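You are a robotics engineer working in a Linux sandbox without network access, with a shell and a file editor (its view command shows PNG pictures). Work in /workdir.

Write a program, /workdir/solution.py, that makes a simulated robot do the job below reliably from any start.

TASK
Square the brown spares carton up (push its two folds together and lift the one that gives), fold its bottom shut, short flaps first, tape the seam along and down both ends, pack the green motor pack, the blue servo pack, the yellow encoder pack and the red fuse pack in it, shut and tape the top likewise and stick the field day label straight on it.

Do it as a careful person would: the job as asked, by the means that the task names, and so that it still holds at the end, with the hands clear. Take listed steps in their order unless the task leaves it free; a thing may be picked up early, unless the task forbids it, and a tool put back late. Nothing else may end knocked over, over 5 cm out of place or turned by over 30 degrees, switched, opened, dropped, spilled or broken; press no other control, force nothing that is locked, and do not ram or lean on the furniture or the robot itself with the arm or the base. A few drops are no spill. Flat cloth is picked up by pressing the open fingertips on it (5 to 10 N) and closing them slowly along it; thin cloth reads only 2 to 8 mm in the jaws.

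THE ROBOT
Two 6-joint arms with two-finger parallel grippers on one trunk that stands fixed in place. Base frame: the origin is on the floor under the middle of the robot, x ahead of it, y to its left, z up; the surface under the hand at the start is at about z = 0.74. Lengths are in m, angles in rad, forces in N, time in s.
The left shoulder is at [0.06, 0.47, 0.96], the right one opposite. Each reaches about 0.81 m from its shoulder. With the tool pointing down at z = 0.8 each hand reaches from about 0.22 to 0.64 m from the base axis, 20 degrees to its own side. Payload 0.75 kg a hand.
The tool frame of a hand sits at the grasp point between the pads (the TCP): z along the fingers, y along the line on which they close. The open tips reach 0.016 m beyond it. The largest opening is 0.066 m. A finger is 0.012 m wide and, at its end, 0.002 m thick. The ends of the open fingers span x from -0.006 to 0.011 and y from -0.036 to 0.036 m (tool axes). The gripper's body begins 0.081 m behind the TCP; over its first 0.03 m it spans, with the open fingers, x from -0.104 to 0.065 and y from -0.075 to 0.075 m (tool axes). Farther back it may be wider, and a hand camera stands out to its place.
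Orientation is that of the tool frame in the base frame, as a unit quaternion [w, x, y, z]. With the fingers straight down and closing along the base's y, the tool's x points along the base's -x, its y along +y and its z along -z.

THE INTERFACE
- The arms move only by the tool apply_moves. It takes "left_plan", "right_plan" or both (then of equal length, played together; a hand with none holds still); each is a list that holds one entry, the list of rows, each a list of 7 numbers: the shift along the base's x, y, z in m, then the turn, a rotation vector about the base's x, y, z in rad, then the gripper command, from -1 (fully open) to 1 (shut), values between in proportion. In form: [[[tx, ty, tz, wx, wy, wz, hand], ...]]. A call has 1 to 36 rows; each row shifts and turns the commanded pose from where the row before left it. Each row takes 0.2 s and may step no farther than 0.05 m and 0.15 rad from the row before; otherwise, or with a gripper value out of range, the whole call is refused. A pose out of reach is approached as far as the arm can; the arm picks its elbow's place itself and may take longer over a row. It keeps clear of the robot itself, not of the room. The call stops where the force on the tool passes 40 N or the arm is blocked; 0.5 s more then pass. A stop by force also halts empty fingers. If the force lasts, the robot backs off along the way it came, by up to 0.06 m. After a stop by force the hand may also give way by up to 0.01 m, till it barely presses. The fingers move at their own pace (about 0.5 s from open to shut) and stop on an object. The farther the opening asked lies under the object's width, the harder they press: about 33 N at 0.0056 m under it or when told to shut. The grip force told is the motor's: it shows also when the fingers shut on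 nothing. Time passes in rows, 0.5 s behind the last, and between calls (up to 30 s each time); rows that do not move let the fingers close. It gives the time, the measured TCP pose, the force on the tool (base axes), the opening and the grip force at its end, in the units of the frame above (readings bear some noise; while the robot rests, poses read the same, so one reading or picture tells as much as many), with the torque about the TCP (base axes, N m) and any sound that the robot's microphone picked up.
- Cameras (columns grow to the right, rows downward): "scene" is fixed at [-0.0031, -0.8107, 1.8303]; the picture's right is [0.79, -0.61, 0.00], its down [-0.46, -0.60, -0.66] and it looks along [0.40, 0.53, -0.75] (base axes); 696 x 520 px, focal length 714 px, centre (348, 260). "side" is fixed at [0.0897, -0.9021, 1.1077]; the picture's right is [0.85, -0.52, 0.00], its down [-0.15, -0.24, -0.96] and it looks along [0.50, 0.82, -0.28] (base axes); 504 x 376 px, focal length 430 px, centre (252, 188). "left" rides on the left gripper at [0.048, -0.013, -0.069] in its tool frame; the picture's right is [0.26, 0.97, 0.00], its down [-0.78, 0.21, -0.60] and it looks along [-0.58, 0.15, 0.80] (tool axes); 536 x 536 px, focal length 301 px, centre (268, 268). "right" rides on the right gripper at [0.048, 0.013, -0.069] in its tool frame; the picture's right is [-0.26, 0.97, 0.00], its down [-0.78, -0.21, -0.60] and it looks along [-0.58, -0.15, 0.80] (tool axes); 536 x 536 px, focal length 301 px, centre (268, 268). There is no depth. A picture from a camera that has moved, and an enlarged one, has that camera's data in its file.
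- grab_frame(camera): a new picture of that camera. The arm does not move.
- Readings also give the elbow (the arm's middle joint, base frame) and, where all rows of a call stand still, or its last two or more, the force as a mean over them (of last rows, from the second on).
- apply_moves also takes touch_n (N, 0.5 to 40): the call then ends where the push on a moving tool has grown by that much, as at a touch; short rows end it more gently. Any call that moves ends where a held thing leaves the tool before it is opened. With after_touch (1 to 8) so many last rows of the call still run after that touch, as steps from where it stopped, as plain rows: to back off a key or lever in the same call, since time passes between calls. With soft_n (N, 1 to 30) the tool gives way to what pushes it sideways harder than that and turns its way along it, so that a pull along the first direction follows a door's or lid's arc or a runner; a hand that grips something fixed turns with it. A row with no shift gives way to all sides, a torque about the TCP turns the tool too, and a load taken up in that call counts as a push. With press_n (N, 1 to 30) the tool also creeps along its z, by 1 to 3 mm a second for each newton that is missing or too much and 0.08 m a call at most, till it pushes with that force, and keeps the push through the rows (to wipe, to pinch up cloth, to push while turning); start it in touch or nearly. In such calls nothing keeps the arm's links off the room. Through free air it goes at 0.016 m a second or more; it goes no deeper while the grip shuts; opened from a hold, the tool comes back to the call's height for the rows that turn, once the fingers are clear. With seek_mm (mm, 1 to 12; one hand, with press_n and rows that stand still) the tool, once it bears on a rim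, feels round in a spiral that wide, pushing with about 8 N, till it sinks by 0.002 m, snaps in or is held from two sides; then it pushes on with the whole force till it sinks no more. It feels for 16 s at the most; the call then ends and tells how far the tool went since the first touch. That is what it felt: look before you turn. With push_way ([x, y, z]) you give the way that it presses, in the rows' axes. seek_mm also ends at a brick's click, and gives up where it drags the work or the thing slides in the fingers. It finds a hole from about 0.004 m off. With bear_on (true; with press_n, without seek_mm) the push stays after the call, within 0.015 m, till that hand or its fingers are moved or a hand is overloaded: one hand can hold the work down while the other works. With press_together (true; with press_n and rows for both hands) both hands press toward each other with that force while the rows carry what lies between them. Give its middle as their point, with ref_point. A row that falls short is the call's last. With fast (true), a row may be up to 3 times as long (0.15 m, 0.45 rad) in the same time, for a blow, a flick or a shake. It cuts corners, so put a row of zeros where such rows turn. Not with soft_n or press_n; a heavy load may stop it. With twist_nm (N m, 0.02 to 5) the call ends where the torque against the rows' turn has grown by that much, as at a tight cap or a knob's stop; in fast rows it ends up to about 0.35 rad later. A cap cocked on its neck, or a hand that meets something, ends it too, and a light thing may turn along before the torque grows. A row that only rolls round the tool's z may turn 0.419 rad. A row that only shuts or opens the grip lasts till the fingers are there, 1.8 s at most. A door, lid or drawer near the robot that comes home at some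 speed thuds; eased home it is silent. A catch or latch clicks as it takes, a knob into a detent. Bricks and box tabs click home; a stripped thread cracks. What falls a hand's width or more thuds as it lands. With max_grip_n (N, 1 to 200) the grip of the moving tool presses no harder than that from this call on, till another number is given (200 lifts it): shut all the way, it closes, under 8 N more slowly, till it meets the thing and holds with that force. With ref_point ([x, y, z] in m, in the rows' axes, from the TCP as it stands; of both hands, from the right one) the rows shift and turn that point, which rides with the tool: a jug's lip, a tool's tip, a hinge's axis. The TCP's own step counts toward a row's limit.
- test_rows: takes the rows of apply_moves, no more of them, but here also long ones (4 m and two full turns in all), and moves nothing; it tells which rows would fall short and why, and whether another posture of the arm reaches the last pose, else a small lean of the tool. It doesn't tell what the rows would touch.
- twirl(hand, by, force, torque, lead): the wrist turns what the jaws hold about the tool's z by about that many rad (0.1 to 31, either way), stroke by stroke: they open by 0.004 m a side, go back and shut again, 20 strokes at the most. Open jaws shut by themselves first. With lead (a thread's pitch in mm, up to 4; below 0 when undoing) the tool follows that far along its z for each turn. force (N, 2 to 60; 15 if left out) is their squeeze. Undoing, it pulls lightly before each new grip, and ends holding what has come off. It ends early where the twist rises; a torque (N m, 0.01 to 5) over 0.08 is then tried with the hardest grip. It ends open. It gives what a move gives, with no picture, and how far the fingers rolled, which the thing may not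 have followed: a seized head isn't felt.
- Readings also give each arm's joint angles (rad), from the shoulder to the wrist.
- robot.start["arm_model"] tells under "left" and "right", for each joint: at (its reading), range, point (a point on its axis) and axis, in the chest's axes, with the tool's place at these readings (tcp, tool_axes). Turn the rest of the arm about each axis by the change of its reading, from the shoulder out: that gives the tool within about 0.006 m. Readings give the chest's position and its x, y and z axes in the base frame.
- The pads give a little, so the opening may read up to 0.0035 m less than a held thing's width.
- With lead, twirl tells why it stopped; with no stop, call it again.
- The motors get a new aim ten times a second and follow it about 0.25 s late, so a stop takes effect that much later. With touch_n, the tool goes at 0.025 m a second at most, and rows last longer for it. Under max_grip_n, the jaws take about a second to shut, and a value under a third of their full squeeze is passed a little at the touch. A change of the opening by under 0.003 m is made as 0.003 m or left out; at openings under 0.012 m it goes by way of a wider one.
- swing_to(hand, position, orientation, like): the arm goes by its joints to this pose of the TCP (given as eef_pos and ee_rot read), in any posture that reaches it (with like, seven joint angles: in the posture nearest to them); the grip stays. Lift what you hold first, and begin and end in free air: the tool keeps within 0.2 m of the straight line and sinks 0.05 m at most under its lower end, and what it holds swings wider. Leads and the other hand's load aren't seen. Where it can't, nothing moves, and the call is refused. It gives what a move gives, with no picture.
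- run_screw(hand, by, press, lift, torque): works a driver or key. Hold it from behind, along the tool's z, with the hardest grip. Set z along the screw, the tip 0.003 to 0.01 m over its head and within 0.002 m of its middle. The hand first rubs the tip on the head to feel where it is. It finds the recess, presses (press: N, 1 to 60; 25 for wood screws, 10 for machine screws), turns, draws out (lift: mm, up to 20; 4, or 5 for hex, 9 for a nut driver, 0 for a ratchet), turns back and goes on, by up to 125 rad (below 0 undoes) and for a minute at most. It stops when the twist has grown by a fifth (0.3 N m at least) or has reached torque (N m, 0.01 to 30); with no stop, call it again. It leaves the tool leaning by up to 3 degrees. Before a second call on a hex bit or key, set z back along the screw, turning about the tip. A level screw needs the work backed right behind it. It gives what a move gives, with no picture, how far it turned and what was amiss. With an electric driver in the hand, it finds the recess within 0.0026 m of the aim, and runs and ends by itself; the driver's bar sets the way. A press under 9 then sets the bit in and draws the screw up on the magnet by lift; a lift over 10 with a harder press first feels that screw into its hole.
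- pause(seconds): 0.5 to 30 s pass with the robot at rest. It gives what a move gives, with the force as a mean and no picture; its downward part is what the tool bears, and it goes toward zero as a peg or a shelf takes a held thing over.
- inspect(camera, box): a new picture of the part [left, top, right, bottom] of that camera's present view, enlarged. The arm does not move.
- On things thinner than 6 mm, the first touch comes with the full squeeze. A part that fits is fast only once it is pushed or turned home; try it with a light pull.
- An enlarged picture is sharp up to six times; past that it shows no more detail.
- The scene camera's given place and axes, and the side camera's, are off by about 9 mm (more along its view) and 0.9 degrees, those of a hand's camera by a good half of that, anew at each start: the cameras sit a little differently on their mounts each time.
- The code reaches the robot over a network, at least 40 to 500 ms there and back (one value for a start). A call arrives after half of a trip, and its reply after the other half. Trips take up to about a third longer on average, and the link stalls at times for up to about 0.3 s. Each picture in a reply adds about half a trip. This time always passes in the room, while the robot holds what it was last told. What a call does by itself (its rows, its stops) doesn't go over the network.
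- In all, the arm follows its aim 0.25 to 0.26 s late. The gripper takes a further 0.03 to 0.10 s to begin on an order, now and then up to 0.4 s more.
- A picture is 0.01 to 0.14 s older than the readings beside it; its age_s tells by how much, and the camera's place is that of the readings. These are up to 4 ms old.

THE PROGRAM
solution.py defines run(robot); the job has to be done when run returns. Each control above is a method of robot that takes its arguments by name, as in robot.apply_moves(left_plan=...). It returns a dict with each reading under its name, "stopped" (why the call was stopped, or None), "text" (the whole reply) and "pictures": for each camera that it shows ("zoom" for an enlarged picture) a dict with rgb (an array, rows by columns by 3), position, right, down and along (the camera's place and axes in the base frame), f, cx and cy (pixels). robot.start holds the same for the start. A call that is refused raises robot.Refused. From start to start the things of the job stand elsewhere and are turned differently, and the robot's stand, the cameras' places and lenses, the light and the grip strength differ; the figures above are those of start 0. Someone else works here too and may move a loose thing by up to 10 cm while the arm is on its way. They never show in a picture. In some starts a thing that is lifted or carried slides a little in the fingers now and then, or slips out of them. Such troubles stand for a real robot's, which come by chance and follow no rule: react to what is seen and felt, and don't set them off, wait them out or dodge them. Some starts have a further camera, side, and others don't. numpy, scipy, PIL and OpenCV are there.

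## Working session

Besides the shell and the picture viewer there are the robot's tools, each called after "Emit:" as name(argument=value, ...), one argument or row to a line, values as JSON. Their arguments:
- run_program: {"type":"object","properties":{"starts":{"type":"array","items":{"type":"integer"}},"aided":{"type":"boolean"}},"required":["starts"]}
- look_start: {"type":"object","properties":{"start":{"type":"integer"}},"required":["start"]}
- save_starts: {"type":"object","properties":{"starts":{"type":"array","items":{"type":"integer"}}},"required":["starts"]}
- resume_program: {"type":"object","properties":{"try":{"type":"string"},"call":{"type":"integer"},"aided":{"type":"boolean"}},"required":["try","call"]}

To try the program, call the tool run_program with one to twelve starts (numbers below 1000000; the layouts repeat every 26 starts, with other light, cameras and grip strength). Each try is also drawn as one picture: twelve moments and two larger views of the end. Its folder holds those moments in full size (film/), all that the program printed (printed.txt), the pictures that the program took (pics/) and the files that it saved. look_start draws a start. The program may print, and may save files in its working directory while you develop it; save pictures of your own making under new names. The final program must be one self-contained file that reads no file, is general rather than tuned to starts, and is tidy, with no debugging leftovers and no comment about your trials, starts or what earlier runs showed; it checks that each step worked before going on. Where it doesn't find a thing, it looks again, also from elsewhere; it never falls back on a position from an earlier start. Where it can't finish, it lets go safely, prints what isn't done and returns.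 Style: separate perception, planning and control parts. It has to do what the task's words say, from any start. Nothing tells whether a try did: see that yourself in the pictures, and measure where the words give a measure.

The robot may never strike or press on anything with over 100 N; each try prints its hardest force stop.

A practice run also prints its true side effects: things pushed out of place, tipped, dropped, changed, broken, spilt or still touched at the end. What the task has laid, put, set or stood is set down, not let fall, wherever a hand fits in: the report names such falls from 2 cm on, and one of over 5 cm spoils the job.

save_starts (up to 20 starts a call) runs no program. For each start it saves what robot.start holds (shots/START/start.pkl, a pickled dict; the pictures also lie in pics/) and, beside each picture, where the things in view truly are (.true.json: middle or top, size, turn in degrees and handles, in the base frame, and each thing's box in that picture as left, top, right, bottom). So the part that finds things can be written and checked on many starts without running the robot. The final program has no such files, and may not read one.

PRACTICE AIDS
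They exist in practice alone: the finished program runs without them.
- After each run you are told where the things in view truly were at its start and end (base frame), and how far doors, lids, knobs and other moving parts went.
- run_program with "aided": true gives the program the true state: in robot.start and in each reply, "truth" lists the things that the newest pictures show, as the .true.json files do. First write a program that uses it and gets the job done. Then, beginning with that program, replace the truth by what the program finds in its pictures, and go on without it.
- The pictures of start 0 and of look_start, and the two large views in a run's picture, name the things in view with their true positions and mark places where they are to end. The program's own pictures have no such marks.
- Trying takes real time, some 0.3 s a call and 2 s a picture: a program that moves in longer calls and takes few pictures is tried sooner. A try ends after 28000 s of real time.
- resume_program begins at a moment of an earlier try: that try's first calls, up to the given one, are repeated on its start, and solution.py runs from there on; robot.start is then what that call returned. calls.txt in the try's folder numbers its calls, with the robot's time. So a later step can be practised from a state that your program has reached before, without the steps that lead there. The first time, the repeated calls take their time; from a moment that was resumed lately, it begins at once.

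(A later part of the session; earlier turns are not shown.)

```bash
cd /workdir; cat src/f_plan.py
```

```text
# ======================================================================
# Planning: room, reach and places. A margin of 1 is ample; under 0 a move can't be made.
# ======================================================================

SAFE_LEVEL = TABLE + 0.32
STAND = Block.spanning(Pose(), (-0.3, 0.17), (-0.7, 0.7), (0, 0.85))
GIVE = 0.004  # m by which a hand aims beyond its place for each newton that it exerts

# Balls (x, y, z, radius) that cover a shut finger and the rest of a hand, in the tool frame.
FINGER_BALLS = np.array([(0.002, 0.001, 0.012, 0.004), (0, 0.005, -0.005, 0.008), (0, 0.01, -0.028, 0.015),
                         (0, 0.014, -0.055, 0.022)])
HAND_BALLS = np.array([(0, -0.055, -0.095, 0.022), (0, 0, -0.095, 0.03), (0, 0.055, -0.095, 0.022), (0, 0, -0.14, 0.04),
                       (0, 0, -0.2, 0.04), (0.05, 0, -0.08, 0.026), (-0.08, 0, -0.125, 0.03)])


def outline(*things):
    """Tiny balls all over things."""
    points = np.concatenate([block.surface() for thing in things for block in thing.blocks()])
    return np.column_stack([points, np.full(len(points), 0.001)])


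def swept(balls, poses):
    return np.concatenate([np.column_stack([pose(balls[:, :3]), balls[:, 3]]) for pose in poses])


def apart(balls, others):
    distances = np.linalg.norm(balls[:, None, :3] - others[None, :, :3], axis=2)
    return float((distances - balls[:, 3:] - others[:, 3]).min())


def distance_from(block, balls):
    """How far a block is from the nearest of the balls."""
    return float((block.distance(balls[:, :3]) - balls[:, 3]).min())


def choose(options, margins, purpose):
    """Of (cost, option) pairs, the option whose least margin is best for its cost."""
    best, choice = -math.inf, None
    for cost, option in sorted(options, key=lambda pair: pair[0]):
        least = 1.0
        if least - cost <= best:
            break
        for margin in margins(option):
            least = min(least, margin)
            if least <= max(0.0, best + cost):
                break
        else:
            best, choice = least - cost, option
    if choice is None:
        raise Trouble("there is no room or no reach to " + purpose)
    return choice


def places(xs, ys, yaws):
    """Frames on the table, on a grid given by (first, last, step) three times; the turn is in degrees."""
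    ranges = [np.arange(first, last + step / 2, step) for first, last, step in (xs, ys, yaws)]
    return [flat_pose(x, y, TABLE, rad(yaw)) for x, y, yaw in itertools.product(*ranges)]


def effort(a, b):
    """The cost of moving a thing between two frames."""
    return norm((b.p - a.p)[:2]) + 0.2 * abs(wrap(b.yaw - a.yaw))


Move = collections.namedtuple("Move", "paths gap")  # each hand's waypoints, and the jaws' gap


class Grasp(collections.namedtuple("Grasp", "side block grip gap")):
    """A hand's move onto a pack; the grip is its pose in the frame of the pack's block."""

    @property
    def paths(self):
        return {self.side: descent(self.block.pose * self.grip)}


class GunGrasp(collections.namedtuple("GunGrasp", "frame grip")):
    """The right hand's move onto the lying gun, whose frame this is."""

    side, gap = "right", 0.052

    @property
    def paths(self):
        return {"right": fetching(self.frame * self.grip)}


# A move that sets the fallen gun right, with the jaws' gap on its handle and the gun as it then lies.
Righting = collections.namedtuple("Righting", "paths gap pinch gun")


class Labelling(collections.namedtuple("Labelling", "side label flip skew tilt")):
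    """A hand's move onto the label, with its grip and the lean of the other hand as it presses the label on."""

    gap = 0.03

    @property
    def paths(self):
        return {self.side: peeling(self.label, self.flip, self.skew)}


class World:
    """What is known to stand where."""

    def __init__(self, edge, things, clutter_points):
        self.edge, self.things, self.clutter = edge, things, cKDTree(clutter_points)
        self.lifted = None  # the name of a thing that a hand has taken from its place
        self.packed = {}  # the blocks of the packs that are done with, in the carton's frame

    def but(self, name, thing):
        """The world as it would be with a thing elsewhere."""
        other = copy.copy(self)
        other.things = {**self.things, name: thing}
        return other

    def clearance(self, balls, without=()):
        points = balls[:, :3]
        distance = self.clutter.query(points, distance_upper_bound=0.12)[0] - 0.004
        blocks = [block for name, thing in self.things.items() if name not in (*without, self.lifted)
                  for block in thing.blocks()]
        for block in blocks + [STAND]:
            distance = np.minimum(distance, block.distance(points))
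        return float((distance - balls[:, 3]).min())

    def room_inside(self, balls):
        """The margin for reaching into the open carton. The fingers may brush its walls."""
        carton = self.things["carton"]
        body, *flaps = carton.blocks()
        shaft = Block(body.pose, body.size + (0.016, 0.016, 1))
        low = balls[balls[:, 2] < TABLE + carton.hinge]
        packs = [Block(carton.frame * block.pose, block.size) for block in self.packed.values()]
        return min([float(np.min(-shaft.distance(low[:, :3]) - low[:, 3], initial=1))]
                   + [distance_from(block, balls) + 0.012 for block in flaps]
                   + [distance_from(block, balls) + 0.009 for block in packs]) / 0.015

    def room(self, balls, without=()):
        over_table = 1.0 if "table" in without else (balls[:, 2] - balls[:, 3] - TABLE).min() / 0.005
        return min(over_table, (self.clearance(balls, without) - 0.003) / 0.022)


class Planner:
    def __init__(self, models, world):
        self.models, self.world = models, world

    def with_carton(self, carton):
        return Planner(self.models, self.world.but("carton", carton))

    def balls(self, side, poses, gap, held=None):
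        """Balls that cover a hand, what it holds (balls in the tool frame) and its forearm, at all these poses."""
        model, finger = self.models[side], FINGER_BALLS + (0, gap / 2, 0, 0)
        hand = np.concatenate([finger, finger * (1, -1, 1, 1), HAND_BALLS] + ([] if held is None else [held]))
        wrists = np.array([pose.p - model.hand * pose.R[:, 2] for pose in poses])
        elbows = model.elbows(wrists)
        forearm = np.concatenate([wrists + k * (elbows - wrists) for k in (0.2, 0.4, 0.6, 0.8, 1.0)])
        return np.concatenate([swept(hand, poses), np.column_stack([forearm, np.full(len(forearm), 0.035)])])

    def margins(self, move, without=(), held=None):
        for side, path in move.paths.items():
            yield self.models[side].rate(path)[0]
        for side, path in move.paths.items():
            yield self.world.room(self.balls(side, along(path), move.gap, held), without)
            aims = [pose.shifted(GIVE * pose.load[:3]) for pose in path]
            yield distance_from(STAND, self.balls(side, aims, move.gap)) / 0.025

    def route(self, side, here, goal, gap, held, others, heavy):
        """Joint angles to pass through on a clear way to a goal; others are the balls of the other arm."""
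        model = self.models[side]

        def lowered(k):
            """The posture a part of the way along in which what the hand holds is no higher than it has to be."""
            q = np.add(here, k * np.subtract(goal, here))
            q[4] = math.copysign(max(abs(q[4]), BENT), q[4])
            point = model.chain(here)[0].toward(model.chain(goal)[0], k).p
            for point[2] in np.arange(TABLE + 0.07, SAFE_LEVEL + 0.1, 0.02):
                for _ in range(3):
                    for solution in model.solve(Pose(point, model.chain(q)[0].R))[:1]:
                        q[:3] = solution[:3]
                if clearance(tuple(q), tuple(q)) > 0.04:
                    break
            return tuple(q)

        def retreats(q):
            """Postures higher up and nearer the shoulder, each as a list of one stop; and the empty list."""
            pose = model.chain(q)[0]
            rise, inward = max(SAFE_LEVEL - pose.p[2], 0), unit((model.shoulder - pose.p) * (1, 1, 0))
            tracks = [model.follow(along([pose, pose.shifted(up * Z + back * inward)]), q)
                      for up, back in ((rise / 2, 0.02), (rise, 0.04), (rise + 0.08, 0.08), (rise, 0.18))]
            return [[]] + [[tuple(track[-1])] for track in tracks
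                           if track is not None and model.room(track) > 0.05 and (track[:, 4] * q[4]).min() > 0]

        @functools.cache
        def clearance(a, b):
            track = np.concatenate([np.linspace(c, d, 2 + int(np.abs(d - c).max() / 0.08))
                                    for c, d in itertools.pairwise(model.stops(a, b))])
            balls = self.balls(side, [model.chain(q)[0] for q in track], gap, held)
            return min(self.world.clearance(balls), apart(balls, others) - 0.01, (balls[:, 2] - balls[:, 3]).min() - TABLE)

        here, goal, home = tuple(here), tuple(goal), tuple(model.solve(self.home(side))[0])
        ends = min(clearance(here, here), clearance(goal, goal))
        floor, ample = min(0.0, ends - 0.006), min(0.03, ends - 0.002)
        ways = [[here] + up + aside + over + [goal] for up in retreats(here) for aside in ([], [home]) for over in retreats(goal)]
        options = [(0.02 * len(way) + 0.02 * np.abs(np.diff(way, axis=0)).max(1).sum(), way) for way in ways]
        if heavy and np.abs(np.subtract(goal, here)).max() > 0.8:
            options.append((-0.5, [here, *map(lowered, np.linspace(0, 1, 7)[1:-1]), goal]))
        way = choose(options, lambda way: ((clearance(*leg) - floor) / (ample - floor) for leg in zip(way, way[1:])),
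                     "move the %s hand" % side)
        return np.array(way[1:])

    def home(self, side):
        return Pose((0.33, SIGN[side] * 0.36, SAFE_LEVEL), lean(vec(-1, SIGN[side] * 0.4, 0), 10))

    def watch(self, side, target, distance, toward, slant):
        """A move to where a hand's camera sees a target well, from about this bearing, distance and slant."""
        options = [(0.01 * abs(steeper) + 0.004 * abs(aside) + 2 * more,
                    Move({side: [watching(target, heading(toward + rad(aside)), distance + more, slant - steeper)]}, MAX_GAP))
                   for steeper in (20, 10, 0, -10, -20) for aside in (-30, 0, 30) for more in (0, 0.06, 0.15)]

        def margins(move):
            yield from self.margins(move)
            yield (self.world.clearance(self.balls(side, move.paths[side], MAX_GAP)) - 0.02) / 0.03

        return choose(options, margins, "look with the %s hand" % side)

    # ---- the flat carton

    def drag(self, start, goal):
        """The move that takes the flat carton to a goal: by the right hand alone where it needn't turn."""
        def paths(side, spots):
            shoulder = self.models[side].shoulder
            for spot in (vec(x, y, 0) for x, y in spots):
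                ends = [start.middle(spot), goal.middle(spot)]
                reach = max(norm((end - shoulder)[:2]) for end in ends)
                if reach < 0.66 and min(end[0] for end in ends) > self.world.edge + 0.02:
                    path = dragging(start, goal, spot, shoulder, float(np.interp(reach, (0.57, 0.63), (5, 16))))
                    yield spot, functools.cache(lambda path=path: min(
                        self.margins(Move({side: path}, 0.03), ("carton", *PACKS)))), path

        if abs(wrap(goal.frame.yaw - start.frame.yaw)) < rad(4):
            options = [(norm(spot), ([margin], {"right": path}))
                       for spot, margin, path in paths("right", itertools.product((-0.06, 0, 0.06), repeat=2))]
        else:
            spots = list(itertools.product((-0.165, -0.11, 0, 0.11, 0.165), (-0.105, 0, 0.105)))
            options = [(3 * (0.4 - norm(a - b)), ([left_margin, right_margin], {"left": left, "right": right}))
                       for (a, left_margin, left), (b, right_margin, right)
                       in itertools.product(paths("left", spots), paths("right", spots))
                       if norm(a - b) > 0.24 and min(l.p[1] - r.p[1] for l, r in zip(left, right)) > 0.1]
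        return Move(choose(options, lambda option: (margin() for margin in option[0]), "drag the carton")[1], 0.03)

    def sliding_room(self, start, goal):
        balls = swept(outline(Sleeve.flat(0, 0, 0)) - (0, 0, TABLE, 0), along([start.middle, goal.middle], 0.02, 0.1))
        return self.world.room(balls, ("carton", "table", *PACKS))

    def squaring_margins(self, frame):
        yield (frame.p[0] - self.world.edge - 0.075) / 0.03
        yield from self.margins(Move(squaring(frame), 0), ("carton", "table", *PACKS))
        leaning = [Sleeve(frame * Pose(-0.01 * X), rad(angle)) for angle in (22, 45, 68, 90, 112, 135)]
        yield self.world.room(outline(Sleeve(frame), *leaning), ("carton", "table", *PACKS))

    def squaring_place(self, flat, staying):
        """Where the flat carton is best squared up, with this favour for where it lies."""
        options = [(-staying, flat)]
        for place in places((0.34, 0.5, 0.02), (-0.32, -0.14, 0.02), (-100, -60, 5)):
            cost, straight = 1.5 * effort(flat.middle, place), abs(wrap(place.yaw - flat.frame.yaw)) < rad(4)
            options.append((cost - 0.1 * straight, Sleeve.flat(*place.p[:2], flat.frame.yaw if straight else place.yaw)))
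        return choose(options, lambda option: self.squaring_margins(option.frame), "square the carton")

    def way(self, flat, goal):
        """The places through which the flat carton is dragged to a goal, turning it a part of the way at a time."""
        if goal is flat:
            return [flat]
        angle = wrap(goal.frame.yaw - flat.frame.yaw)
        turns = math.ceil((abs(angle) - rad(4)) / rad(35))
        spots = [tuple(place.p[:2]) for place in places((0.32, 0.5, 0.02), (-0.32, -0.12, 0.02), (0, 0, 1))]
        first, last = (0, *flat.middle.p[:2]), (turns, *goal.middle.p[:2])

        @functools.cache
        def at(stop):
            lying = Sleeve.flat(*stop[1:], flat.frame.yaw + angle * stop[0] / max(turns, 1))
            return lying, min(1.0, (stop[1] - self.world.edge - 0.07) / 0.03, self.sliding_room(lying, lying))

        queue, reached = [(0.0, [first])], set()
        while queue:
            cost, stops = heapq.heappop(queue)
            stop = stops[-1]
            if stop in reached:
                continue
            if len(stops) > 1:
                (before, had), (lying, has) = at(stops[-2]), at(stop)
                if self.sliding_room(before, lying) < min(had, has, 0.3) - 0.1 or not self.can(self.drag, before, lying):
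                    continue
            if stop == last:
                return [at(stop)[0] for stop in stops]
            reached.add(stop)
            onward = [(stop[0] + 1, *spot) for spot in spots + [last[1:]] if math.dist(spot, stop[1:]) < 0.07]
< truncated lines 295-327 >
        """The move that rolls the carton over to an axis by one of these angles, clear of what stands round; and its margin."""
        start = clamp_axis(carton)
        balls = swept(outline(carton), [start.inv()])

        def best(roll):
            rooms = {lift: self.world.room(swept(balls, [axis * Pose(R=turn(Y, rad(done * roll))) for axis, done
                                                         in carried(start, goal, lift)]), ("carton", "table", *without))
                     for lift in (0.16, 0.19, 0.22, 0.25)}
            for lift in sorted(rooms, key=lambda lift: -min(rooms[lift], 0.6)):
                with contextlib.suppress(Trouble):
                    move, margin = self.both_ends(start, goal, roll, lift, 0.045, without)
                    return move, min(margin, 0.3 + rooms[lift])
            return None, -1.0

        return choose([(0.0, best(roll)) for roll in rolls], lambda option: option[1:], "roll the carton over")

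    def sliding(self, carton, frame):
        """The move that slides the standing carton to a frame, and its margin."""
        axes = clamp_axis(carton), clamp_axis(carton.moved(frame))
        with contextlib.suppress(Trouble):
            return self.both_ends(*axes, 0, 0, 0.045, ())
        move, margin = self.both_ends(*axes, 0, 0, 0, ())
        return move, 0.3 * margin

    def on_flaps(self, bending, carton):
        """Both hands' move on two flaps."""
        return Move({side: choose([(0.03 * abs(more), bending(carton, side, more)) for more in (0, 2, 4, -7, -14)],
                                  lambda path: [2 * self.models[side].rate(path)[0]], "fold a flap") for side in SIDES},
                    0.04 if bending is folding_short else 0)

    def work_moves(self, carton):
        """All that the hands do at the standing carton: the moves, each with what is held in it."""
        yield Move({"left": holding_flaps(carton) + holding_aside(carton)}, MAX_GAP), None
        for grip in (gun_grip(), sagged(gun_grip(), 1.3)):
            yield Move({"right": taping(carton, grip)}, 0.02), swept(outline(Gun(Pose())), [grip.inv()])
        yield self.on_flaps(folding_short, carton), None
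        yield self.on_flaps(spreading, carton), None
        yield self.on_flaps(folding_long, carton.folded(0, 0, *[-STAY * spread_angle(carton)] * 2)), None
        if not carton.inverted:
            for name, size in PACKS.items():
                yield Move({"right": descent(stowed(carton, name, PACKS)[0] * pack_grip(size), 0.2)}, MAX_GAP), None

    def work_margins(self, frame):
        cartons = [Carton(frame, inverted, (0, 0, 0, 0)) for inverted in (True, False)]
        yield (cartons[1].pieces()[0][:, 0].min() - self.world.edge + 0.04) / 0.04
        yield self.world.room(outline(cartons[1].folded(0, 0, -90, -90)), ("carton", "table", *PACKS))
        try:
            for move, held in itertools.chain(*map(self.work_moves, cartons)):
                yield from self.margins(move, ("carton", "gun", *PACKS), held)
            yield self.rolling(cartons[0], clamp_axis(cartons[1]), (180, -180), PACKS)[1] + 0.1
        except Trouble:
            yield -1.0

    def work_place(self):
        def best(*grid):
            return choose([(effort(usual, place), place) for place in places(*grid)], self.work_margins, "work on the carton")

        usual = flat_pose(0.42, -0.18, TABLE, rad(30))
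        rough = best((0.34, 0.48, 0.01), (-0.24, -0.12, 0.02), (10, 40, 5))
        return best(*((value - step, value + step, step)
                      for value, step in zip((*rough.p[:2], math.degrees(rough.yaw)), (0.005, 0.01, 2.5))))

    def traffic(self, way, work):
        """Low balls that cover what the carton and the hands sweep through in the whole job."""
        lying = way[-1]
        upright = Carton(work, False, np.radians((0, 0, -90, -90)))
        moves = [(self.drag(a, b), None) for a, b in zip(way, way[1:])] + [(Move(squaring(lying.frame), 0), None)]
        moves += [*self.work_moves(Carton(work, True, (0, 0, 0, 0))), *self.work_moves(upright.folded(0, 0, 0, 0))]
        for axis in [clamp_axis(upright)] + [clamp_axis(Sleeve(lying.frame * Pose(x * X), rad(90))) for x in (0, -0.04)]:
            moves.append((Move({side: [fork(side, axis, roll, 0.03) for roll in (0, 180)] for side in SIDES}, 0.045), None))
        balls = np.concatenate(
            [self.balls(side, along(path), move.gap, held) for move, held in moves for side, path in move.paths.items()]
            + [swept(outline(Sleeve.flat(0, 0, 0)) - (0, 0, TABLE, 0), along([flat.middle for flat in way], 0.02, 0.1)),
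               outline(upright, *(Sleeve(lying.frame * Pose(x * X), rad(135)) for x in (0, -0.04)))])
        return balls[balls[:, 2] - balls[:, 3] < TABLE + 0.07]

    # ---- the packs

    @staticmethod
    def grasps(side, block, stowing=False, straight=False):
        """A hand's ways to take a pack, with their costs. The jaws set the pack square to themselves."""
        slants = [(0, 0)] + [(9, 0), (-9, 0), (17, 0), (-17, 0), (0, 14), (0, -14)] * (not straight)
        for tilt, (sideways, askew), spun, play in itertools.product(
                (8, 0, 16) + (24, 32, 40) * (not stowing), slants, map(block.spun, range(4)), (0.026, 0.018, 0.011)):
            width, grip = spun.size[1] + 0.006 * bool(askew), pack_grip(spun.size, tilt)
            if width < 0.056 and not (stowing and spun.size[1] > spun.size[0]):
                gripped = spun.pose * Pose().turned(turn(Z, rad(askew)) @ turn(X, rad(sideways)), grip(TIP))
                yield (0.012 * abs(tilt - 8) + 0.03 * abs(sideways) + 0.02 * abs(askew)
                       + 20 * (0.026 - play + width - min(block.size[:2])),
                       Grasp(side, Block(gripped, spun.size), grip, min(width + play, MAX_GAP)))

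    def grasp(self, name, side, block, stowing=False):
        """The best grasp of a pack: on the table, or in the carton to put it right."""
        carton = self.world.things["carton"]
        inside = isinstance(carton, Carton) and carton.holds(block)

        def margins(grasp):
            yield from self.margins(grasp, (name,) + ("carton",) * inside)
            if inside:
                yield self.world.room_inside(self.balls(side, along(grasp.paths[side]), grasp.gap))

        return choose(self.grasps(side, block, stowing, stowing and not inside), margins, "take the %s pack" % name)

    def first_to_move(self, names):
        """Which of these packs is best moved first, and by which hand. The right one has to hand it over."""
        options = [(cost + 0.25 * (side == "right") - 0.1 * grasp.block.pose.p[1], (name, grasp)) for name in names
                   for side in SIDES for cost, grasp in self.grasps(side, self.world.things[name])]
        name, grasp = choose(options, lambda option: self.margins(option[1], option[:1]), "take a pack out of the way")
        return name, grasp.side

    def spot(self, name, grasp, suits, costs):
        """Where a grasped pack is best put down: a free place that suits."""
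        shoulder = self.models[grasp.side].shoulder

        def margins(block):
            yield (block.corners()[:, 0].min() - self.world.edge) / 0.02
            yield (self.world.clearance(outline(block), (name,)) - 0.01) / 0.035
            yield from suits(block)
            yield from self.margins(grasp._replace(block=block), (name,))

        return choose([(costs(place.p) + 0.002 * abs(aside),
                        standing_on(TABLE, grasp.block.size, *place.p[:2], bearing(shoulder - place.p) + rad(aside)))
                       for place in places((0.28, 0.58, 0.02), (-0.12, 0.46, 0.02), (0, 0, 1))
                       for aside in (0, 45, -45, 90, -90)], margins, "put the %s pack down" % name)

    def handing_over(self, name, grasp):
        """Where a grasped pack is put down for the other hand to take it."""
        taker = OTHER[grasp.side]

        def suits(block):
            yield (0.64 - norm((block.pose.p - self.models[taker].shoulder)[:2])) / 0.04
            yield max(min(self.margins(Grasp(taker, spun, pack_grip(spun.size), MAX_GAP), (name,)))
                      for spun in map(block.spun, range(4)) if spun.size[1] <= spun.size[0])

        return self.spot(name, grasp, suits, lambda point: norm(point[:2] - (0.36, 0.02)))

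    def in_the_way(self, name, traffic, work):
        """Whether a pack lies in the traffic, or will be out of reach once the carton stands at its work place."""
        block, later = self.world.things[name], self.with_carton(Carton(work, False, np.radians((0, 0, -60, -60))))
        return distance_from(block, traffic) < 0.01 or not (self.can(later.grasp, name, "left", block)
                                                            or self.can(later.grasp, name, "right", block, True))

    def parking(self, name, grasp, traffic):
        """Where the left hand puts a grasped pack to have it out of the traffic."""
        return self.spot(name, grasp, lambda spot: [(distance_from(spot, traffic) - 0.018) / 0.02],
                         lambda point: 1.5 * norm((point - grasp.block.pose.p)[:2]))

    # ---- the gun

    def gun_grasp(self, carton):
        """A grasp of the gun with which the carton can be taped. The jaws set right a gun that lies a little askew."""
        frame = self.world.things["gun"].frame

        def margins(grasp):
            yield from self.margins(grasp, ("gun",))
            for times in (0, 1.3):
                yield self.models["right"].rate(taping(carton, sagged(grasp.grip, times)))[0] + 0.1

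        return choose([(0.01 * (31 - tilt) + 0.025 * abs(askew),
                        GunGrasp(frame.turned(turn(Z, rad(askew)), frame(gun_grip().p)), gun_grip(tilt)))
                       for tilt in (31, 27, 23, 19) for askew in (0, 7, -7)], margins, "take the tape gun")

    def gun_return(self, frame, grip):
        """The move that lays the gun down where it was, or nearly so."""
        return choose([(0.03 * abs(askew), GunGrasp(frame.turned(turn(Z, rad(askew))), grip)) for askew in (0, 8, -8, 16, -16)],
                      lambda move: self.margins(move, ("gun", "table")), "lay the tape gun down")

    def handle_grips(self):
        """The right hand's poses on the handle of the fallen gun that it has room for, with their costs and styles."""
        gun = self.world.things["gun"]
        for style in itertools.product((0, 0.04, 0.075), (1, -1), (0, 20, -20, 40, -40, 55, -55), (0, 22, -22)):
            taken = on_handle(gun, *style)
            if (min(self.margins(Move({"right": descent(taken, 0.13)}, GunGrasp.gap), ("gun", "table"))) > 0
                    and distance_from(gun.blocks()[1], self.balls("right", descent(taken), GunGrasp.gap)) > 0):
                yield 0.005 * abs(style[2]) + 0.015 * abs(style[3]), taken, style

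    def gun_righting(self, home):
        """The move that takes a fallen gun back to where it was, or at least toward there."""
        def hoists(taken, sign, tilt):
            """The hand leans back so far that the gun hangs with its roller ahead, and doesn't stand on it."""
            for tilts in itertools.product((5, -20), (tilt - 42, tilt - 55)):
                for place in (home.shifted(vec(x, y, 0)) for x in (0, -0.05) for y in (0, 0.04, -0.04, 0.08)):
                    path = hoisting(taken, place, sign, tilts, self.models["right"].shoulder)
                    hanging = [Pose(pose.p - Z * 0.2) for pose in along(path[3:5])]
                    yield 0.005 * np.abs(tilts).sum() + 4 * effort(home, place) - 2, (path, hanging + [place], 0.003)

        def tows(taken):
            for k, turning in itertools.product((1, 0.6, 0.3, 0), (1, 0.5, 0)):
                place = Pose(gun.frame.p + k * (home.p - gun.frame.p) * (1, 1, 0),
                             turn(Z, turning * wrap(home.yaw - gun.frame.yaw)) @ gun.frame.R)
                frames = along([gun.frame, place])[1:] + ([toppling(place, 90) * place] if gun.up == 0 else [])
                if gun.up == 0 or effort(gun.frame, place) > 0.03:
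                    yield 3 * effort(home, place), (towing(gun, taken, place), frames, 0.006)

        def margins(option):
            path, frames, _ = option
            yield from self.margins(Move({"right": path}, GunGrasp.gap), ("gun", "table"))
            yield self.world.room(outline(*map(Gun, frames)), ("gun", "table")) + 0.8

        gun, options = self.world.things["gun"], []
        for cost, taken, (ahead, sign, tilt, sideways) in self.handle_grips():
            ways = itertools.chain(tows(taken), hoists(taken, sign, tilt) if gun.up < 0 and ahead == sideways == 0 else ())
            options += [(cost + more, option) for more, option in ways]
        path, frames, squeeze = choose(options, margins, "put the fallen tape gun back")
        return Righting({"right": path}, GunGrasp.gap, gun.handle.size[1 if gun.up else 2] - squeeze, Gun(frames[-1]))

    # ---- the label

    def labelling(self):
        """The best way to take the label and stick it on, and its margin."""
        carton, label = self.world.things["carton"], self.world.things["feeder"].frame

        def margins(way):
            place = label_place(carton, way.side)
            dabs = dabbing(place, 0.031, way.tilt) + dabbing(place, -0.033, way.tilt)
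            yield from self.margins(way, ("feeder",))
            yield from self.margins(Move({way.side: laying(place, way.flip, way.skew)}, 0.01), ("carton",))
            yield from self.margins(Move({OTHER[way.side]: dabs}, 0.03), ("carton",))

        way = choose([(0.02 * abs(skew) + 0.005 * (tilt - 25), Labelling(side, label, flip, skew, tilt))
                      for side in SIDES for flip in (1, -1) for skew in (0, 15, -15, 30, -30) for tilt in (25, 40, 55)],
                     margins, "take the label and stick it on")
        return way, min(margins(way)) - 0.02 * abs(way.skew)

    def labelling_place(self):
        """Where the shut carton has to stand for the label to be taken and stuck on."""
        carton = self.world.things["carton"]

        def margins(moved):
            if moved is not carton:
                yield (moved.pieces()[0][:, 0].min() - self.world.edge + 0.01) / 0.03
                frames = along([carton.frame, moved.frame])
                yield self.world.room(outline(*map(carton.moved, frames)), ("carton", "table")) + 0.2
            planner = self.with_carton(moved)
            yield planner.labelling()[1] if self.can(planner.labelling) else -1.0
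            if moved is not carton:
                yield self.sliding(carton, moved.frame)[1] if self.can(self.sliding, carton, moved.frame) else -1.0

        return choose([(-0.5, carton)] + [(effort(carton.frame, place), carton.moved(place)) for place in
                                          places((0.33, 0.45, 0.03), (-0.34, 0.18, 0.04), (-15, 45, 15))],
                      margins, "take the label and stick it on")
```

```bash
cd /workdir; cat src/g_rig.py src/h_hands.py
```

```text
# ======================================================================
# Control: moving the arms
# ======================================================================

ROW_TIME = 0.2


class Arm:
    """One arm: turns true tool poses into commands that make up for its offsets, sag and friction."""

    def __init__(self, side, start):
        self.side = side
        self.model = ArmModel(start["arm_model"][side], np.array(start["chest position"], float))
        self.offsets = np.zeros(6)  # true joint angles less the readings
        self.jaws = -1.0
        self.weight, self.balance = 0.0, np.zeros(3)  # of what it holds, in the tool frame
        self.update(start)
        self.hold()

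    def update(self, reply):
        w, x, y, z = reply[self.side + "_ee_rot"]
        self.reported = Pose(reply[self.side + "_eef_pos"], Rotation.from_quat([x, y, z, w]).as_matrix())
        self.read = np.array(reply[self.side + "_joint angles"], float)[self.model.used]
        self.force = np.array(reply[self.side + "_ft_force"], float)
        self.gap = float(reply[self.side + "_finger_gap"])

    def correct(self, offsets):
        self.offsets = offsets
        self.model.limits = self.model.ranges + np.column_stack([np.maximum(offsets, 0), np.minimum(offsets, 0)])

    @property
    def q(self):
        return self.read + self.offsets

    @property
    def pose(self):
        return self.model.chain(self.q)[0]

    def hold(self):
        """Take over the robot's own state after a stop: it aims at where it stands."""
        self.aim, self.sent, self.wanted = self.pose, self.reported, self.read
        self.lead, self.trim = np.zeros(6), np.zeros(6)

    def track(self, poses):
        track = self.model.follow(poses, self.q)
        if track is None or self.model.room(track) < 0:
            raise Trouble("a move of the %s arm is out of reach" % self.side)
        return track

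    def bearing_load(self, pose, q):
        """The joint angles to aim at for the hand to be at a pose, whose true joint angles are q."""
        return q - self.offsets + self.model.give(q, pose.pushing(Z * self.weight, pose(self.balance)).load)

    def row(self, pose, q):
        wanted = self.bearing_load(pose, q) + self.trim
        self.lead = np.clip(self.lead + 10 * (wanted - self.wanted), -JOINT_FRICTION, JOINT_FRICTION)
        command = self.model.chain(wanted + self.lead)[0]
        step = np.r_[command.p - self.sent.p, to_rotvec(command.R @ self.sent.R.T)]
        step[:3] *= min(1.0, 0.0495 / max(norm(step[:3]), 1e-9))
        step[3:] *= min(1.0, 0.149 / max(norm(step[3:]), 1e-9))
        self.sent = Pose(self.sent.p + step[:3], from_rotvec(step[3:]) @ self.sent.R)
        self.aim, self.wanted = pose, wanted
        return [float(v) for v in step] + [self.jaws]

    @property
    def aimed(self):
        return self.track([self.aim])[0]


class Rig:
    """Both arms. Goals are true tool poses, given as {side: pose or list of poses}."""

    def __init__(self, robot):
        self.robot = robot
        self.arms = {s: Arm(s, robot.start) for s in SIDES}
        self.heard = ""  # the sounds of the last call

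    def __getitem__(self, side):
        return self.arms[side]

    def note(self, reply, sides):
        """Take in the reply to a call in which these hands took part."""
        for arm in self.arms.values():
            arm.update(reply)
        self.heard = reply["text"].partition("heard:")[2].partition("\n")[0]
        if reply["stopped"]:
            for side in sides:
                self[side].hold()
            raise Trouble(reply["stopped"])
        return reply

    def jump(self, side, q):
        """Let the robot go to these near joint angles by its own way; its aim is known from then on."""
        arm = self[side]
        aim = arm.model.chain(q)[0]
        wanted, like = arm.bearing_load(aim, q), np.zeros(7)
        like[arm.model.used] = wanted
        command = arm.model.chain(wanted)[0]
        x, y, z, w = Rotation.from_matrix(command.R).as_quat()
        self.note(self.robot.swing_to(hand=side, position=command.p.tolist(), orientation=[w, x, y, z], like=like.tolist()),
                  [side])
        arm.hold()
        arm.aim, arm.sent, arm.wanted = aim, command, wanted

    def take_over(self, side):
        self.jump(side, self[side].q)

    def play(self, paths):
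        """Send each hand's poses, one a row."""
        tracks = {s: list(zip(poses, self[s].track(poses))) for s, poses in paths.items()}
        for first in range(0, max(len(t) for t in tracks.values()), 36):
            plans = {s + "_plan": [[self[s].row(*step) for step in t[first:first + 36]]] for s, t in tracks.items()}
            if "out of reach" in self.note(self.robot.apply_moves(**plans), tracks)["text"]:
                for side in tracks:
                    self.take_over(side)
                raise Trouble("a move fell short")

    def go(self, paths, speed=0.15, spin=0.6):
        """Move through waypoints along straight lines; the hands reach their n-th waypoints together."""
        paths = {s: [self[s].aim] + (p if isinstance(p, list) else [p]) for s, p in paths.items()}
        legs = max(len(p) for p in paths.values()) - 1
        paths = {s: p + [p[-1]] * (legs + 1 - len(p)) for s, p in paths.items()}
        steps = {s: [] for s in paths}
        for i in range(legs):
            seconds = 0.0
            for s, p in paths.items():
                distance, angle = p[i].gap(p[i + 1])
                seconds = max(seconds, distance / speed, angle / spin, norm(p[i + 1].load - p[i].load) / 12)
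                if distance > 0.05:
                    self[s].trim = np.zeros(6)
            rows = max(1, math.ceil(seconds / ROW_TIME - 1e-6))
            for s, p in paths.items():
                steps[s] += [p[i].toward(p[i + 1], k / rows) for k in range(1, rows + 1)]
        self.play(steps)

    def push(self, paths, speed):
        """Go through waypoints against something that yields. A hand that trails pushes harder till it has caught up."""
        more = dict.fromkeys(paths, 0.0)
        for poses in zip(*paths.values()):
            goals = dict(zip(paths, poses))
            ways = {side: pose.load[:3] / max(norm(pose.load[:3]), 0.1) for side, pose in goals.items()}
            for _ in range(4):
                self.go({side: pose.pushing(more[side] * ways[side]) for side, pose in goals.items()}, speed)
                lags = {side: (pose.p - self[side].pose.p) @ ways[side] for side, pose in goals.items()}
                for side, lag in lags.items():
                    if lag:
                        missing = lag / self[side].model.softness(self[side].q, ways[side])
                        more[side] = float(np.clip(more[side] + 0.8 * missing, -norm(goals[side].load[:3]), 8))
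                if max(lags.values()) < 0.007:
                    break
            if max(lags.values()) > 0.014:
                raise Trouble("what the hands push doesn't yield")

    def set_jaws(self, side, gap):
        jaws = float(np.clip(1 - 2 * gap / MAX_GAP, -1, 1))
        if jaws != self[side].jaws:
            self[side].jaws = jaws
            self.play({side: [self[side].aim]})

    def settle(self, sides, tolerances=(0.0015, 0.003, 0.005)):
        """In free air, bring the hands onto their aims by making up for what the joints still miss."""
        for tolerance in tolerances:
            late = [self[s] for s in sides if self[s].pose.gap(self[s].aim)[0] > tolerance]
            for arm in late:
                arm.trim = arm.trim + np.clip(arm.aimed - arm.q, -0.03, 0.03)
            if late:
                self.play({arm.side: [arm.aim] for arm in late})

    def swing(self, goals, speed=0.22, spin=0.7):
        """Go to joint angles. The robot's own planner takes a wrist through its straight posture."""
        starts, rows = {}, 0
        for side, goal in goals.items():
            arm = self[side]
            arm.trim = np.zeros(6)
            stops = arm.model.stops(arm.aimed, goal)
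            if len(stops) > 2:
                self.swing({side: stops[1]}, speed, spin)
                self.jump(side, stops[2])
            starts[side] = arm.aimed
            probe = [arm.model.chain(q)[0] for q in np.linspace(starts[side], goal, 13)]
            seconds = 12 * max(max(np.divide(a.gap(b), (speed, spin))) for a, b in zip(probe, probe[1:]))
            rows = max(rows, math.ceil(seconds / ROW_TIME - 0.01))
        if rows:
            self.play({s: [self[s].model.chain(q)[0] for q in np.linspace(starts[s], goals[s], rows + 1)[1:]] for s in goals})

    def pause(self, seconds):
        self.note(self.robot.pause(seconds=seconds), SIDES)


class Eyes:
    """Takes pictures and places them with the calibration."""

    def __init__(self, robot, rig):
        self.robot, self.rig = robot, rig
        self.calibration = Calibration({side: rig[side].model for side in SIDES})
        self.gains = {}

    def view(self, camera):
        return View(self.robot.grab_frame(camera=camera)["pictures"][camera], camera, self.rig.arms.get(camera))

    def read(self, view, hiding=None):
        """The view as a sight, without what lies behind the hiding balls."""
        self.calibration.place(view)
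        if hiding is not None:
            view.cover(hiding)
        return Sight(view, self.gains[view.camera])

    def calibrate(self, views):
        if self.calibration.fit(views) > 0.003:
            raise Trouble("the pictures don't agree well enough to calibrate the arms")
        for camera in Calibration.CAMERAS:
            self.gains[camera] = white_balance([view for view in views if view.camera == camera])
        for side in SIDES:
            self.rig[side].correct(self.calibration.offsets(side))
            self.rig.take_over(side)
        return [self.read(view) for view in views]


def part(move, first, last=None):
    """Some of a move's waypoints."""
    return {side: path[first:last] for side, path in move.paths.items()}


class Hands:
    """Takes the hands about the room on clear ways."""

    def __init__(self, rig, planner):
        self.rig, self.planner = rig, planner
        self.held = dict.fromkeys(SIDES)  # balls that cover what each hand holds, in its tool frame

    def balls(self, side):
        return self.planner.balls(side, [self.rig[side].aim], self.rig[side].gap, self.held[side])

    def travel(self, side, path, gap=None, other_stays=False):
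        """Bring a hand to the start of a path, in the posture that suits all of it. The other hand makes way.

        A heavy thing is carried low, and turned the short way round.
        """
        arm, held = self.rig[side], self.held[side]
        margin, goal = arm.model.rate(path, arm.aimed)
        if margin < -0.2:
            raise Trouble("a move of the %s arm is out of reach" % side)
        if arm.weight:
            goal = min((q for room, q in arm.model.postures(path) if room >= min(margin, 0.1)),
                       key=functools.partial(arm.model.turning, arm.aimed))
        widest = arm.gap if gap is None or held is not None else max(arm.gap, gap)

        def route():
            return self.planner.route(side, arm.aimed, goal, widest, held, self.balls(OTHER[side]), arm.weight > 0)

        if np.abs(goal - arm.aimed).max() > 0.002:
            if not other_stays and (apart(self.planner.balls(side, along(path), widest, held), self.balls(OTHER[side])) < 0.05
                                    or not self.planner.can(route)):
                self.rest(OTHER[side])
            for q in route():
                self.rig.swing({side: q}, spin=0.7 if held is None else 0.4)
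        if gap is not None and held is None:
            self.rig.set_jaws(side, gap)

    def begin(self, move):
        for k, (side, path) in enumerate(move.paths.items()):
            there = self.rig[side].aim.gap(path[0])[0] < 0.02
            self.travel(side, path, move.gap, k > 0 or there and len(move.paths) > 1)

    def rest(self, side):
        self.travel(side, [self.planner.home(side)], other_stays=True)

    def hold(self, side, thing=None, grip=None, weight=0.0, balance=(0, 0, 0)):
        """Note what a hand holds from now on: a thing in its own frame, and the hand's pose in that frame."""
        arm = self.rig[side]
        self.held[side] = None if thing is None else swept(outline(thing), [grip.inv()])
        arm.weight, arm.balance = weight, np.zeros(3) if thing is None else grip.inv()(balance)

    def withdraw(self, side):
        """Draw a hand out of whatever it is doing: a little back, and up."""
        arm = self.rig[side]
        here = arm.pose
        inward = unit((arm.model.shoulder - here.p) * (1, 1, 0))
        rise = max(SAFE_LEVEL - 0.05 - here.p[2], 0)
        for height, back in ((rise, 0), (rise, 0.04), (rise / 2, 0.04), (0, 0)) if rise else ():
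            drawn = here.shifted(-here.R[:, 2] * 0.025)
            path = [here, drawn, drawn.shifted(Z * height + inward * back)]
            if self.planner.can(arm.track, along(path)):
                self.rig.go({side: path}, speed=0.08)
                break

    def take_over(self, side):
        """The robot refuses this while the hands are close together."""
        try:
            self.rig.take_over(side)
        except self.rig.robot.Refused:
            self.rest(side)
            self.rig.take_over(side)


class Scout:
    """Keeps the planner's world up to date by looking at it."""

    def __init__(self, eyes, hands):
        self.eyes, self.hands, self.rig, self.planner = eyes, hands, hands.rig, hands.planner
        self.fallen = {}  # the points of the table over which things have left a hand

    def sights(self, cameras):
        """Pictures from where the cameras are now."""
        return [self.eyes.read(self.eyes.view(camera), np.concatenate(
            [self.hands.balls(side) for side in SIDES if side != camera])) for camera in cameras]

    def look(self, target, sides, distance, around=0, slant=35):
        """Pictures of a target by those of these hands that get to see it, from their shoulders' side or so far round."""
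        sights = []
        for side in sides:
            view = side, target, distance, bearing(self.rig[side].model.shoulder - target) + rad(around), slant
            if self.hands.held[side] is None and self.planner.can(self.planner.watch, *view):
                self.hands.begin(self.planner.watch(*view))
                sights += self.sights([side])
        return sights

    def look_at_end(self, side):
        """A picture of the end of the carton that is toward a hand, and of its top."""
        carton = self.planner.world.things["carton"]
        target = carton.frame((0, SIGN[side] * END, carton.top - 0.01))
        self.hands.begin(self.planner.watch(side, target, 0.24, bearing(target - carton.frame.p), 45))
        return self.sights([side])[0]

    def look_inside(self, name):
        """Find the open carton anew from right above, and a pack if it is in there."""
        world = self.planner.world
        sights = [sight for around in (70, -20)
                  for sight in self.look(world.things["carton"].frame(Z * 0.05), ["right"], 0.29, around, 12)]
        carton = self.locate("carton", sights=sights)
        tops = [block.corners()[:, 2].max() for block in world.packed.values()]
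        block = find_pack(sights, name, TABLE + vec(FLOOR, *tops))
        return block if block and carton.holds(block) else None

    def look_at_label(self):
        """The angle by which the label is askew on the carton; None if it is not on there."""
        sights = self.look(self.planner.world.things["carton"].frame(Z * TALL), SIDES, 0.33, 0, 25)
        place = label_place(self.locate("carton", sights=sights), "left")
        label = find_label(sights, place)
        return label and abs(wrap(label.yaw - place.yaw))

    def sweep(self):
        """Pictures of the whole table."""
        sights = []
        for side, y in (("left", 0.4), ("left", 0.2), ("left", 0), ("right", -0.1), ("right", -0.35), ("right", -0.6)):
            for x, around in ((0.36, 25), (0.54, -25)):
                sights += self.look(vec(x, y, TABLE), [side], 0.36, around)
        return sights + self.sights(["scene"])

    def survey(self):
        """Calibrate the arms and the cameras, and find everything."""
        rig, views = self.rig, []
        for side in SIDES:
            rig.take_over(side)
            rig.set_jaws(side, MAX_GAP)
        for k, poses in enumerate(zip(*(surveying(side, rig[side].model.shoulder) for side in SIDES))):
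            rig.swing({side: rig[side].model.rate([pose], rig[side].aimed)[1] for side, pose in zip(SIDES, poses)})
            views += [self.eyes.view(camera) for camera in SIDES + ("scene",) * (k in (0, len(SURVEY) - 1))]
        sights = self.eyes.calibrate(views)
        if self.chart(sights):
            missing = self.chart(sights + self.sweep())
            if missing:
                raise Trouble("not to be seen: " + ", ".join(TITLES[name] for name in missing))

    def chart(self, sights):
        """Make the world from these pictures; returns the names of the things that they don't show."""
        things = {name: thing for name in COLOURS if (thing := self.find(sights, name))}
        edge = table_edge(sights)
        known = [block for thing in things.values() for block in thing.blocks()]
        self.planner.world = World(edge, things, clutter(sights, edge, known))
        return [name for name in COLOURS if name not in things]

    @staticmethod
    def find(sights, name, *guesses):
        if name in PACKS:
            return find_pack(sights, name)
        if name != "carton":
            return find_gun(sights) if name == "gun" else find_feeder(sights)
        if not guesses:
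            return find_flat_carton(sights)
        fits = [(find_sleeve if isinstance(guess, Sleeve) else find_carton)(sights, guess) for guess in guesses]
        return max(filter(None, fits), default=None, key=lambda fit: covered(sights, fit.pieces(), lambda s: s.evidence("brown")))

    def locate(self, name, sides=None, sights=(), rivals=()):
        """Find a thing anew: in the pictures given, then from near where it was, then all over the table.

        The rivals are other ways in which it may lie.
        """
        things, sights = self.planner.world.things, list(sights)
        target = self.fallen.pop(name, middle(things[name]))
        sides = sides or (SIDES if name == "carton" else ["left" if target[1] > -0.03 else "right"])
        distance = 0.4 if name == "carton" else 0.3
        looks = [functools.partial(self.look, target, sides, distance + more, around)
                 for more, around in ((0, 0), (0.06, 50), (0.06, -50))]
        if name == "gun":
            looks[0] = lambda: self.look(target, sides, 0.38, 45, 25) + self.look(target, sides, distance)
        for look in [list] * bool(sights) + looks + [self.sweep]:
            sights += look()
            thing = sights and self.find(sights, name, things[name], *rivals)
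            if name in PACKS and isinstance(things["carton"], Carton):
                if things["carton"].holds(thing) if thing else look is looks[0]:
                    thing = self.look_inside(name)
            if thing:
                things[name] = thing
                return thing
        raise Trouble("the %s is not to be seen" % TITLES[name])

    def stays(self, name, sides):
        """Whether a thing that these hands have come to is where it was taken to be. If not, it is found anew."""
        before = self.planner.world.things[name]
        sights = self.sights([side for side in sides if self.hands.held[side] is None])
        if name not in PACKS and shown_in_place(sights + self.sights(["scene"]), COLOURS[name], before):
            return True
        now = self.locate(name, sights=sights if name in PACKS else ())
        return norm(middle(now) - middle(before)) < 0.015
```

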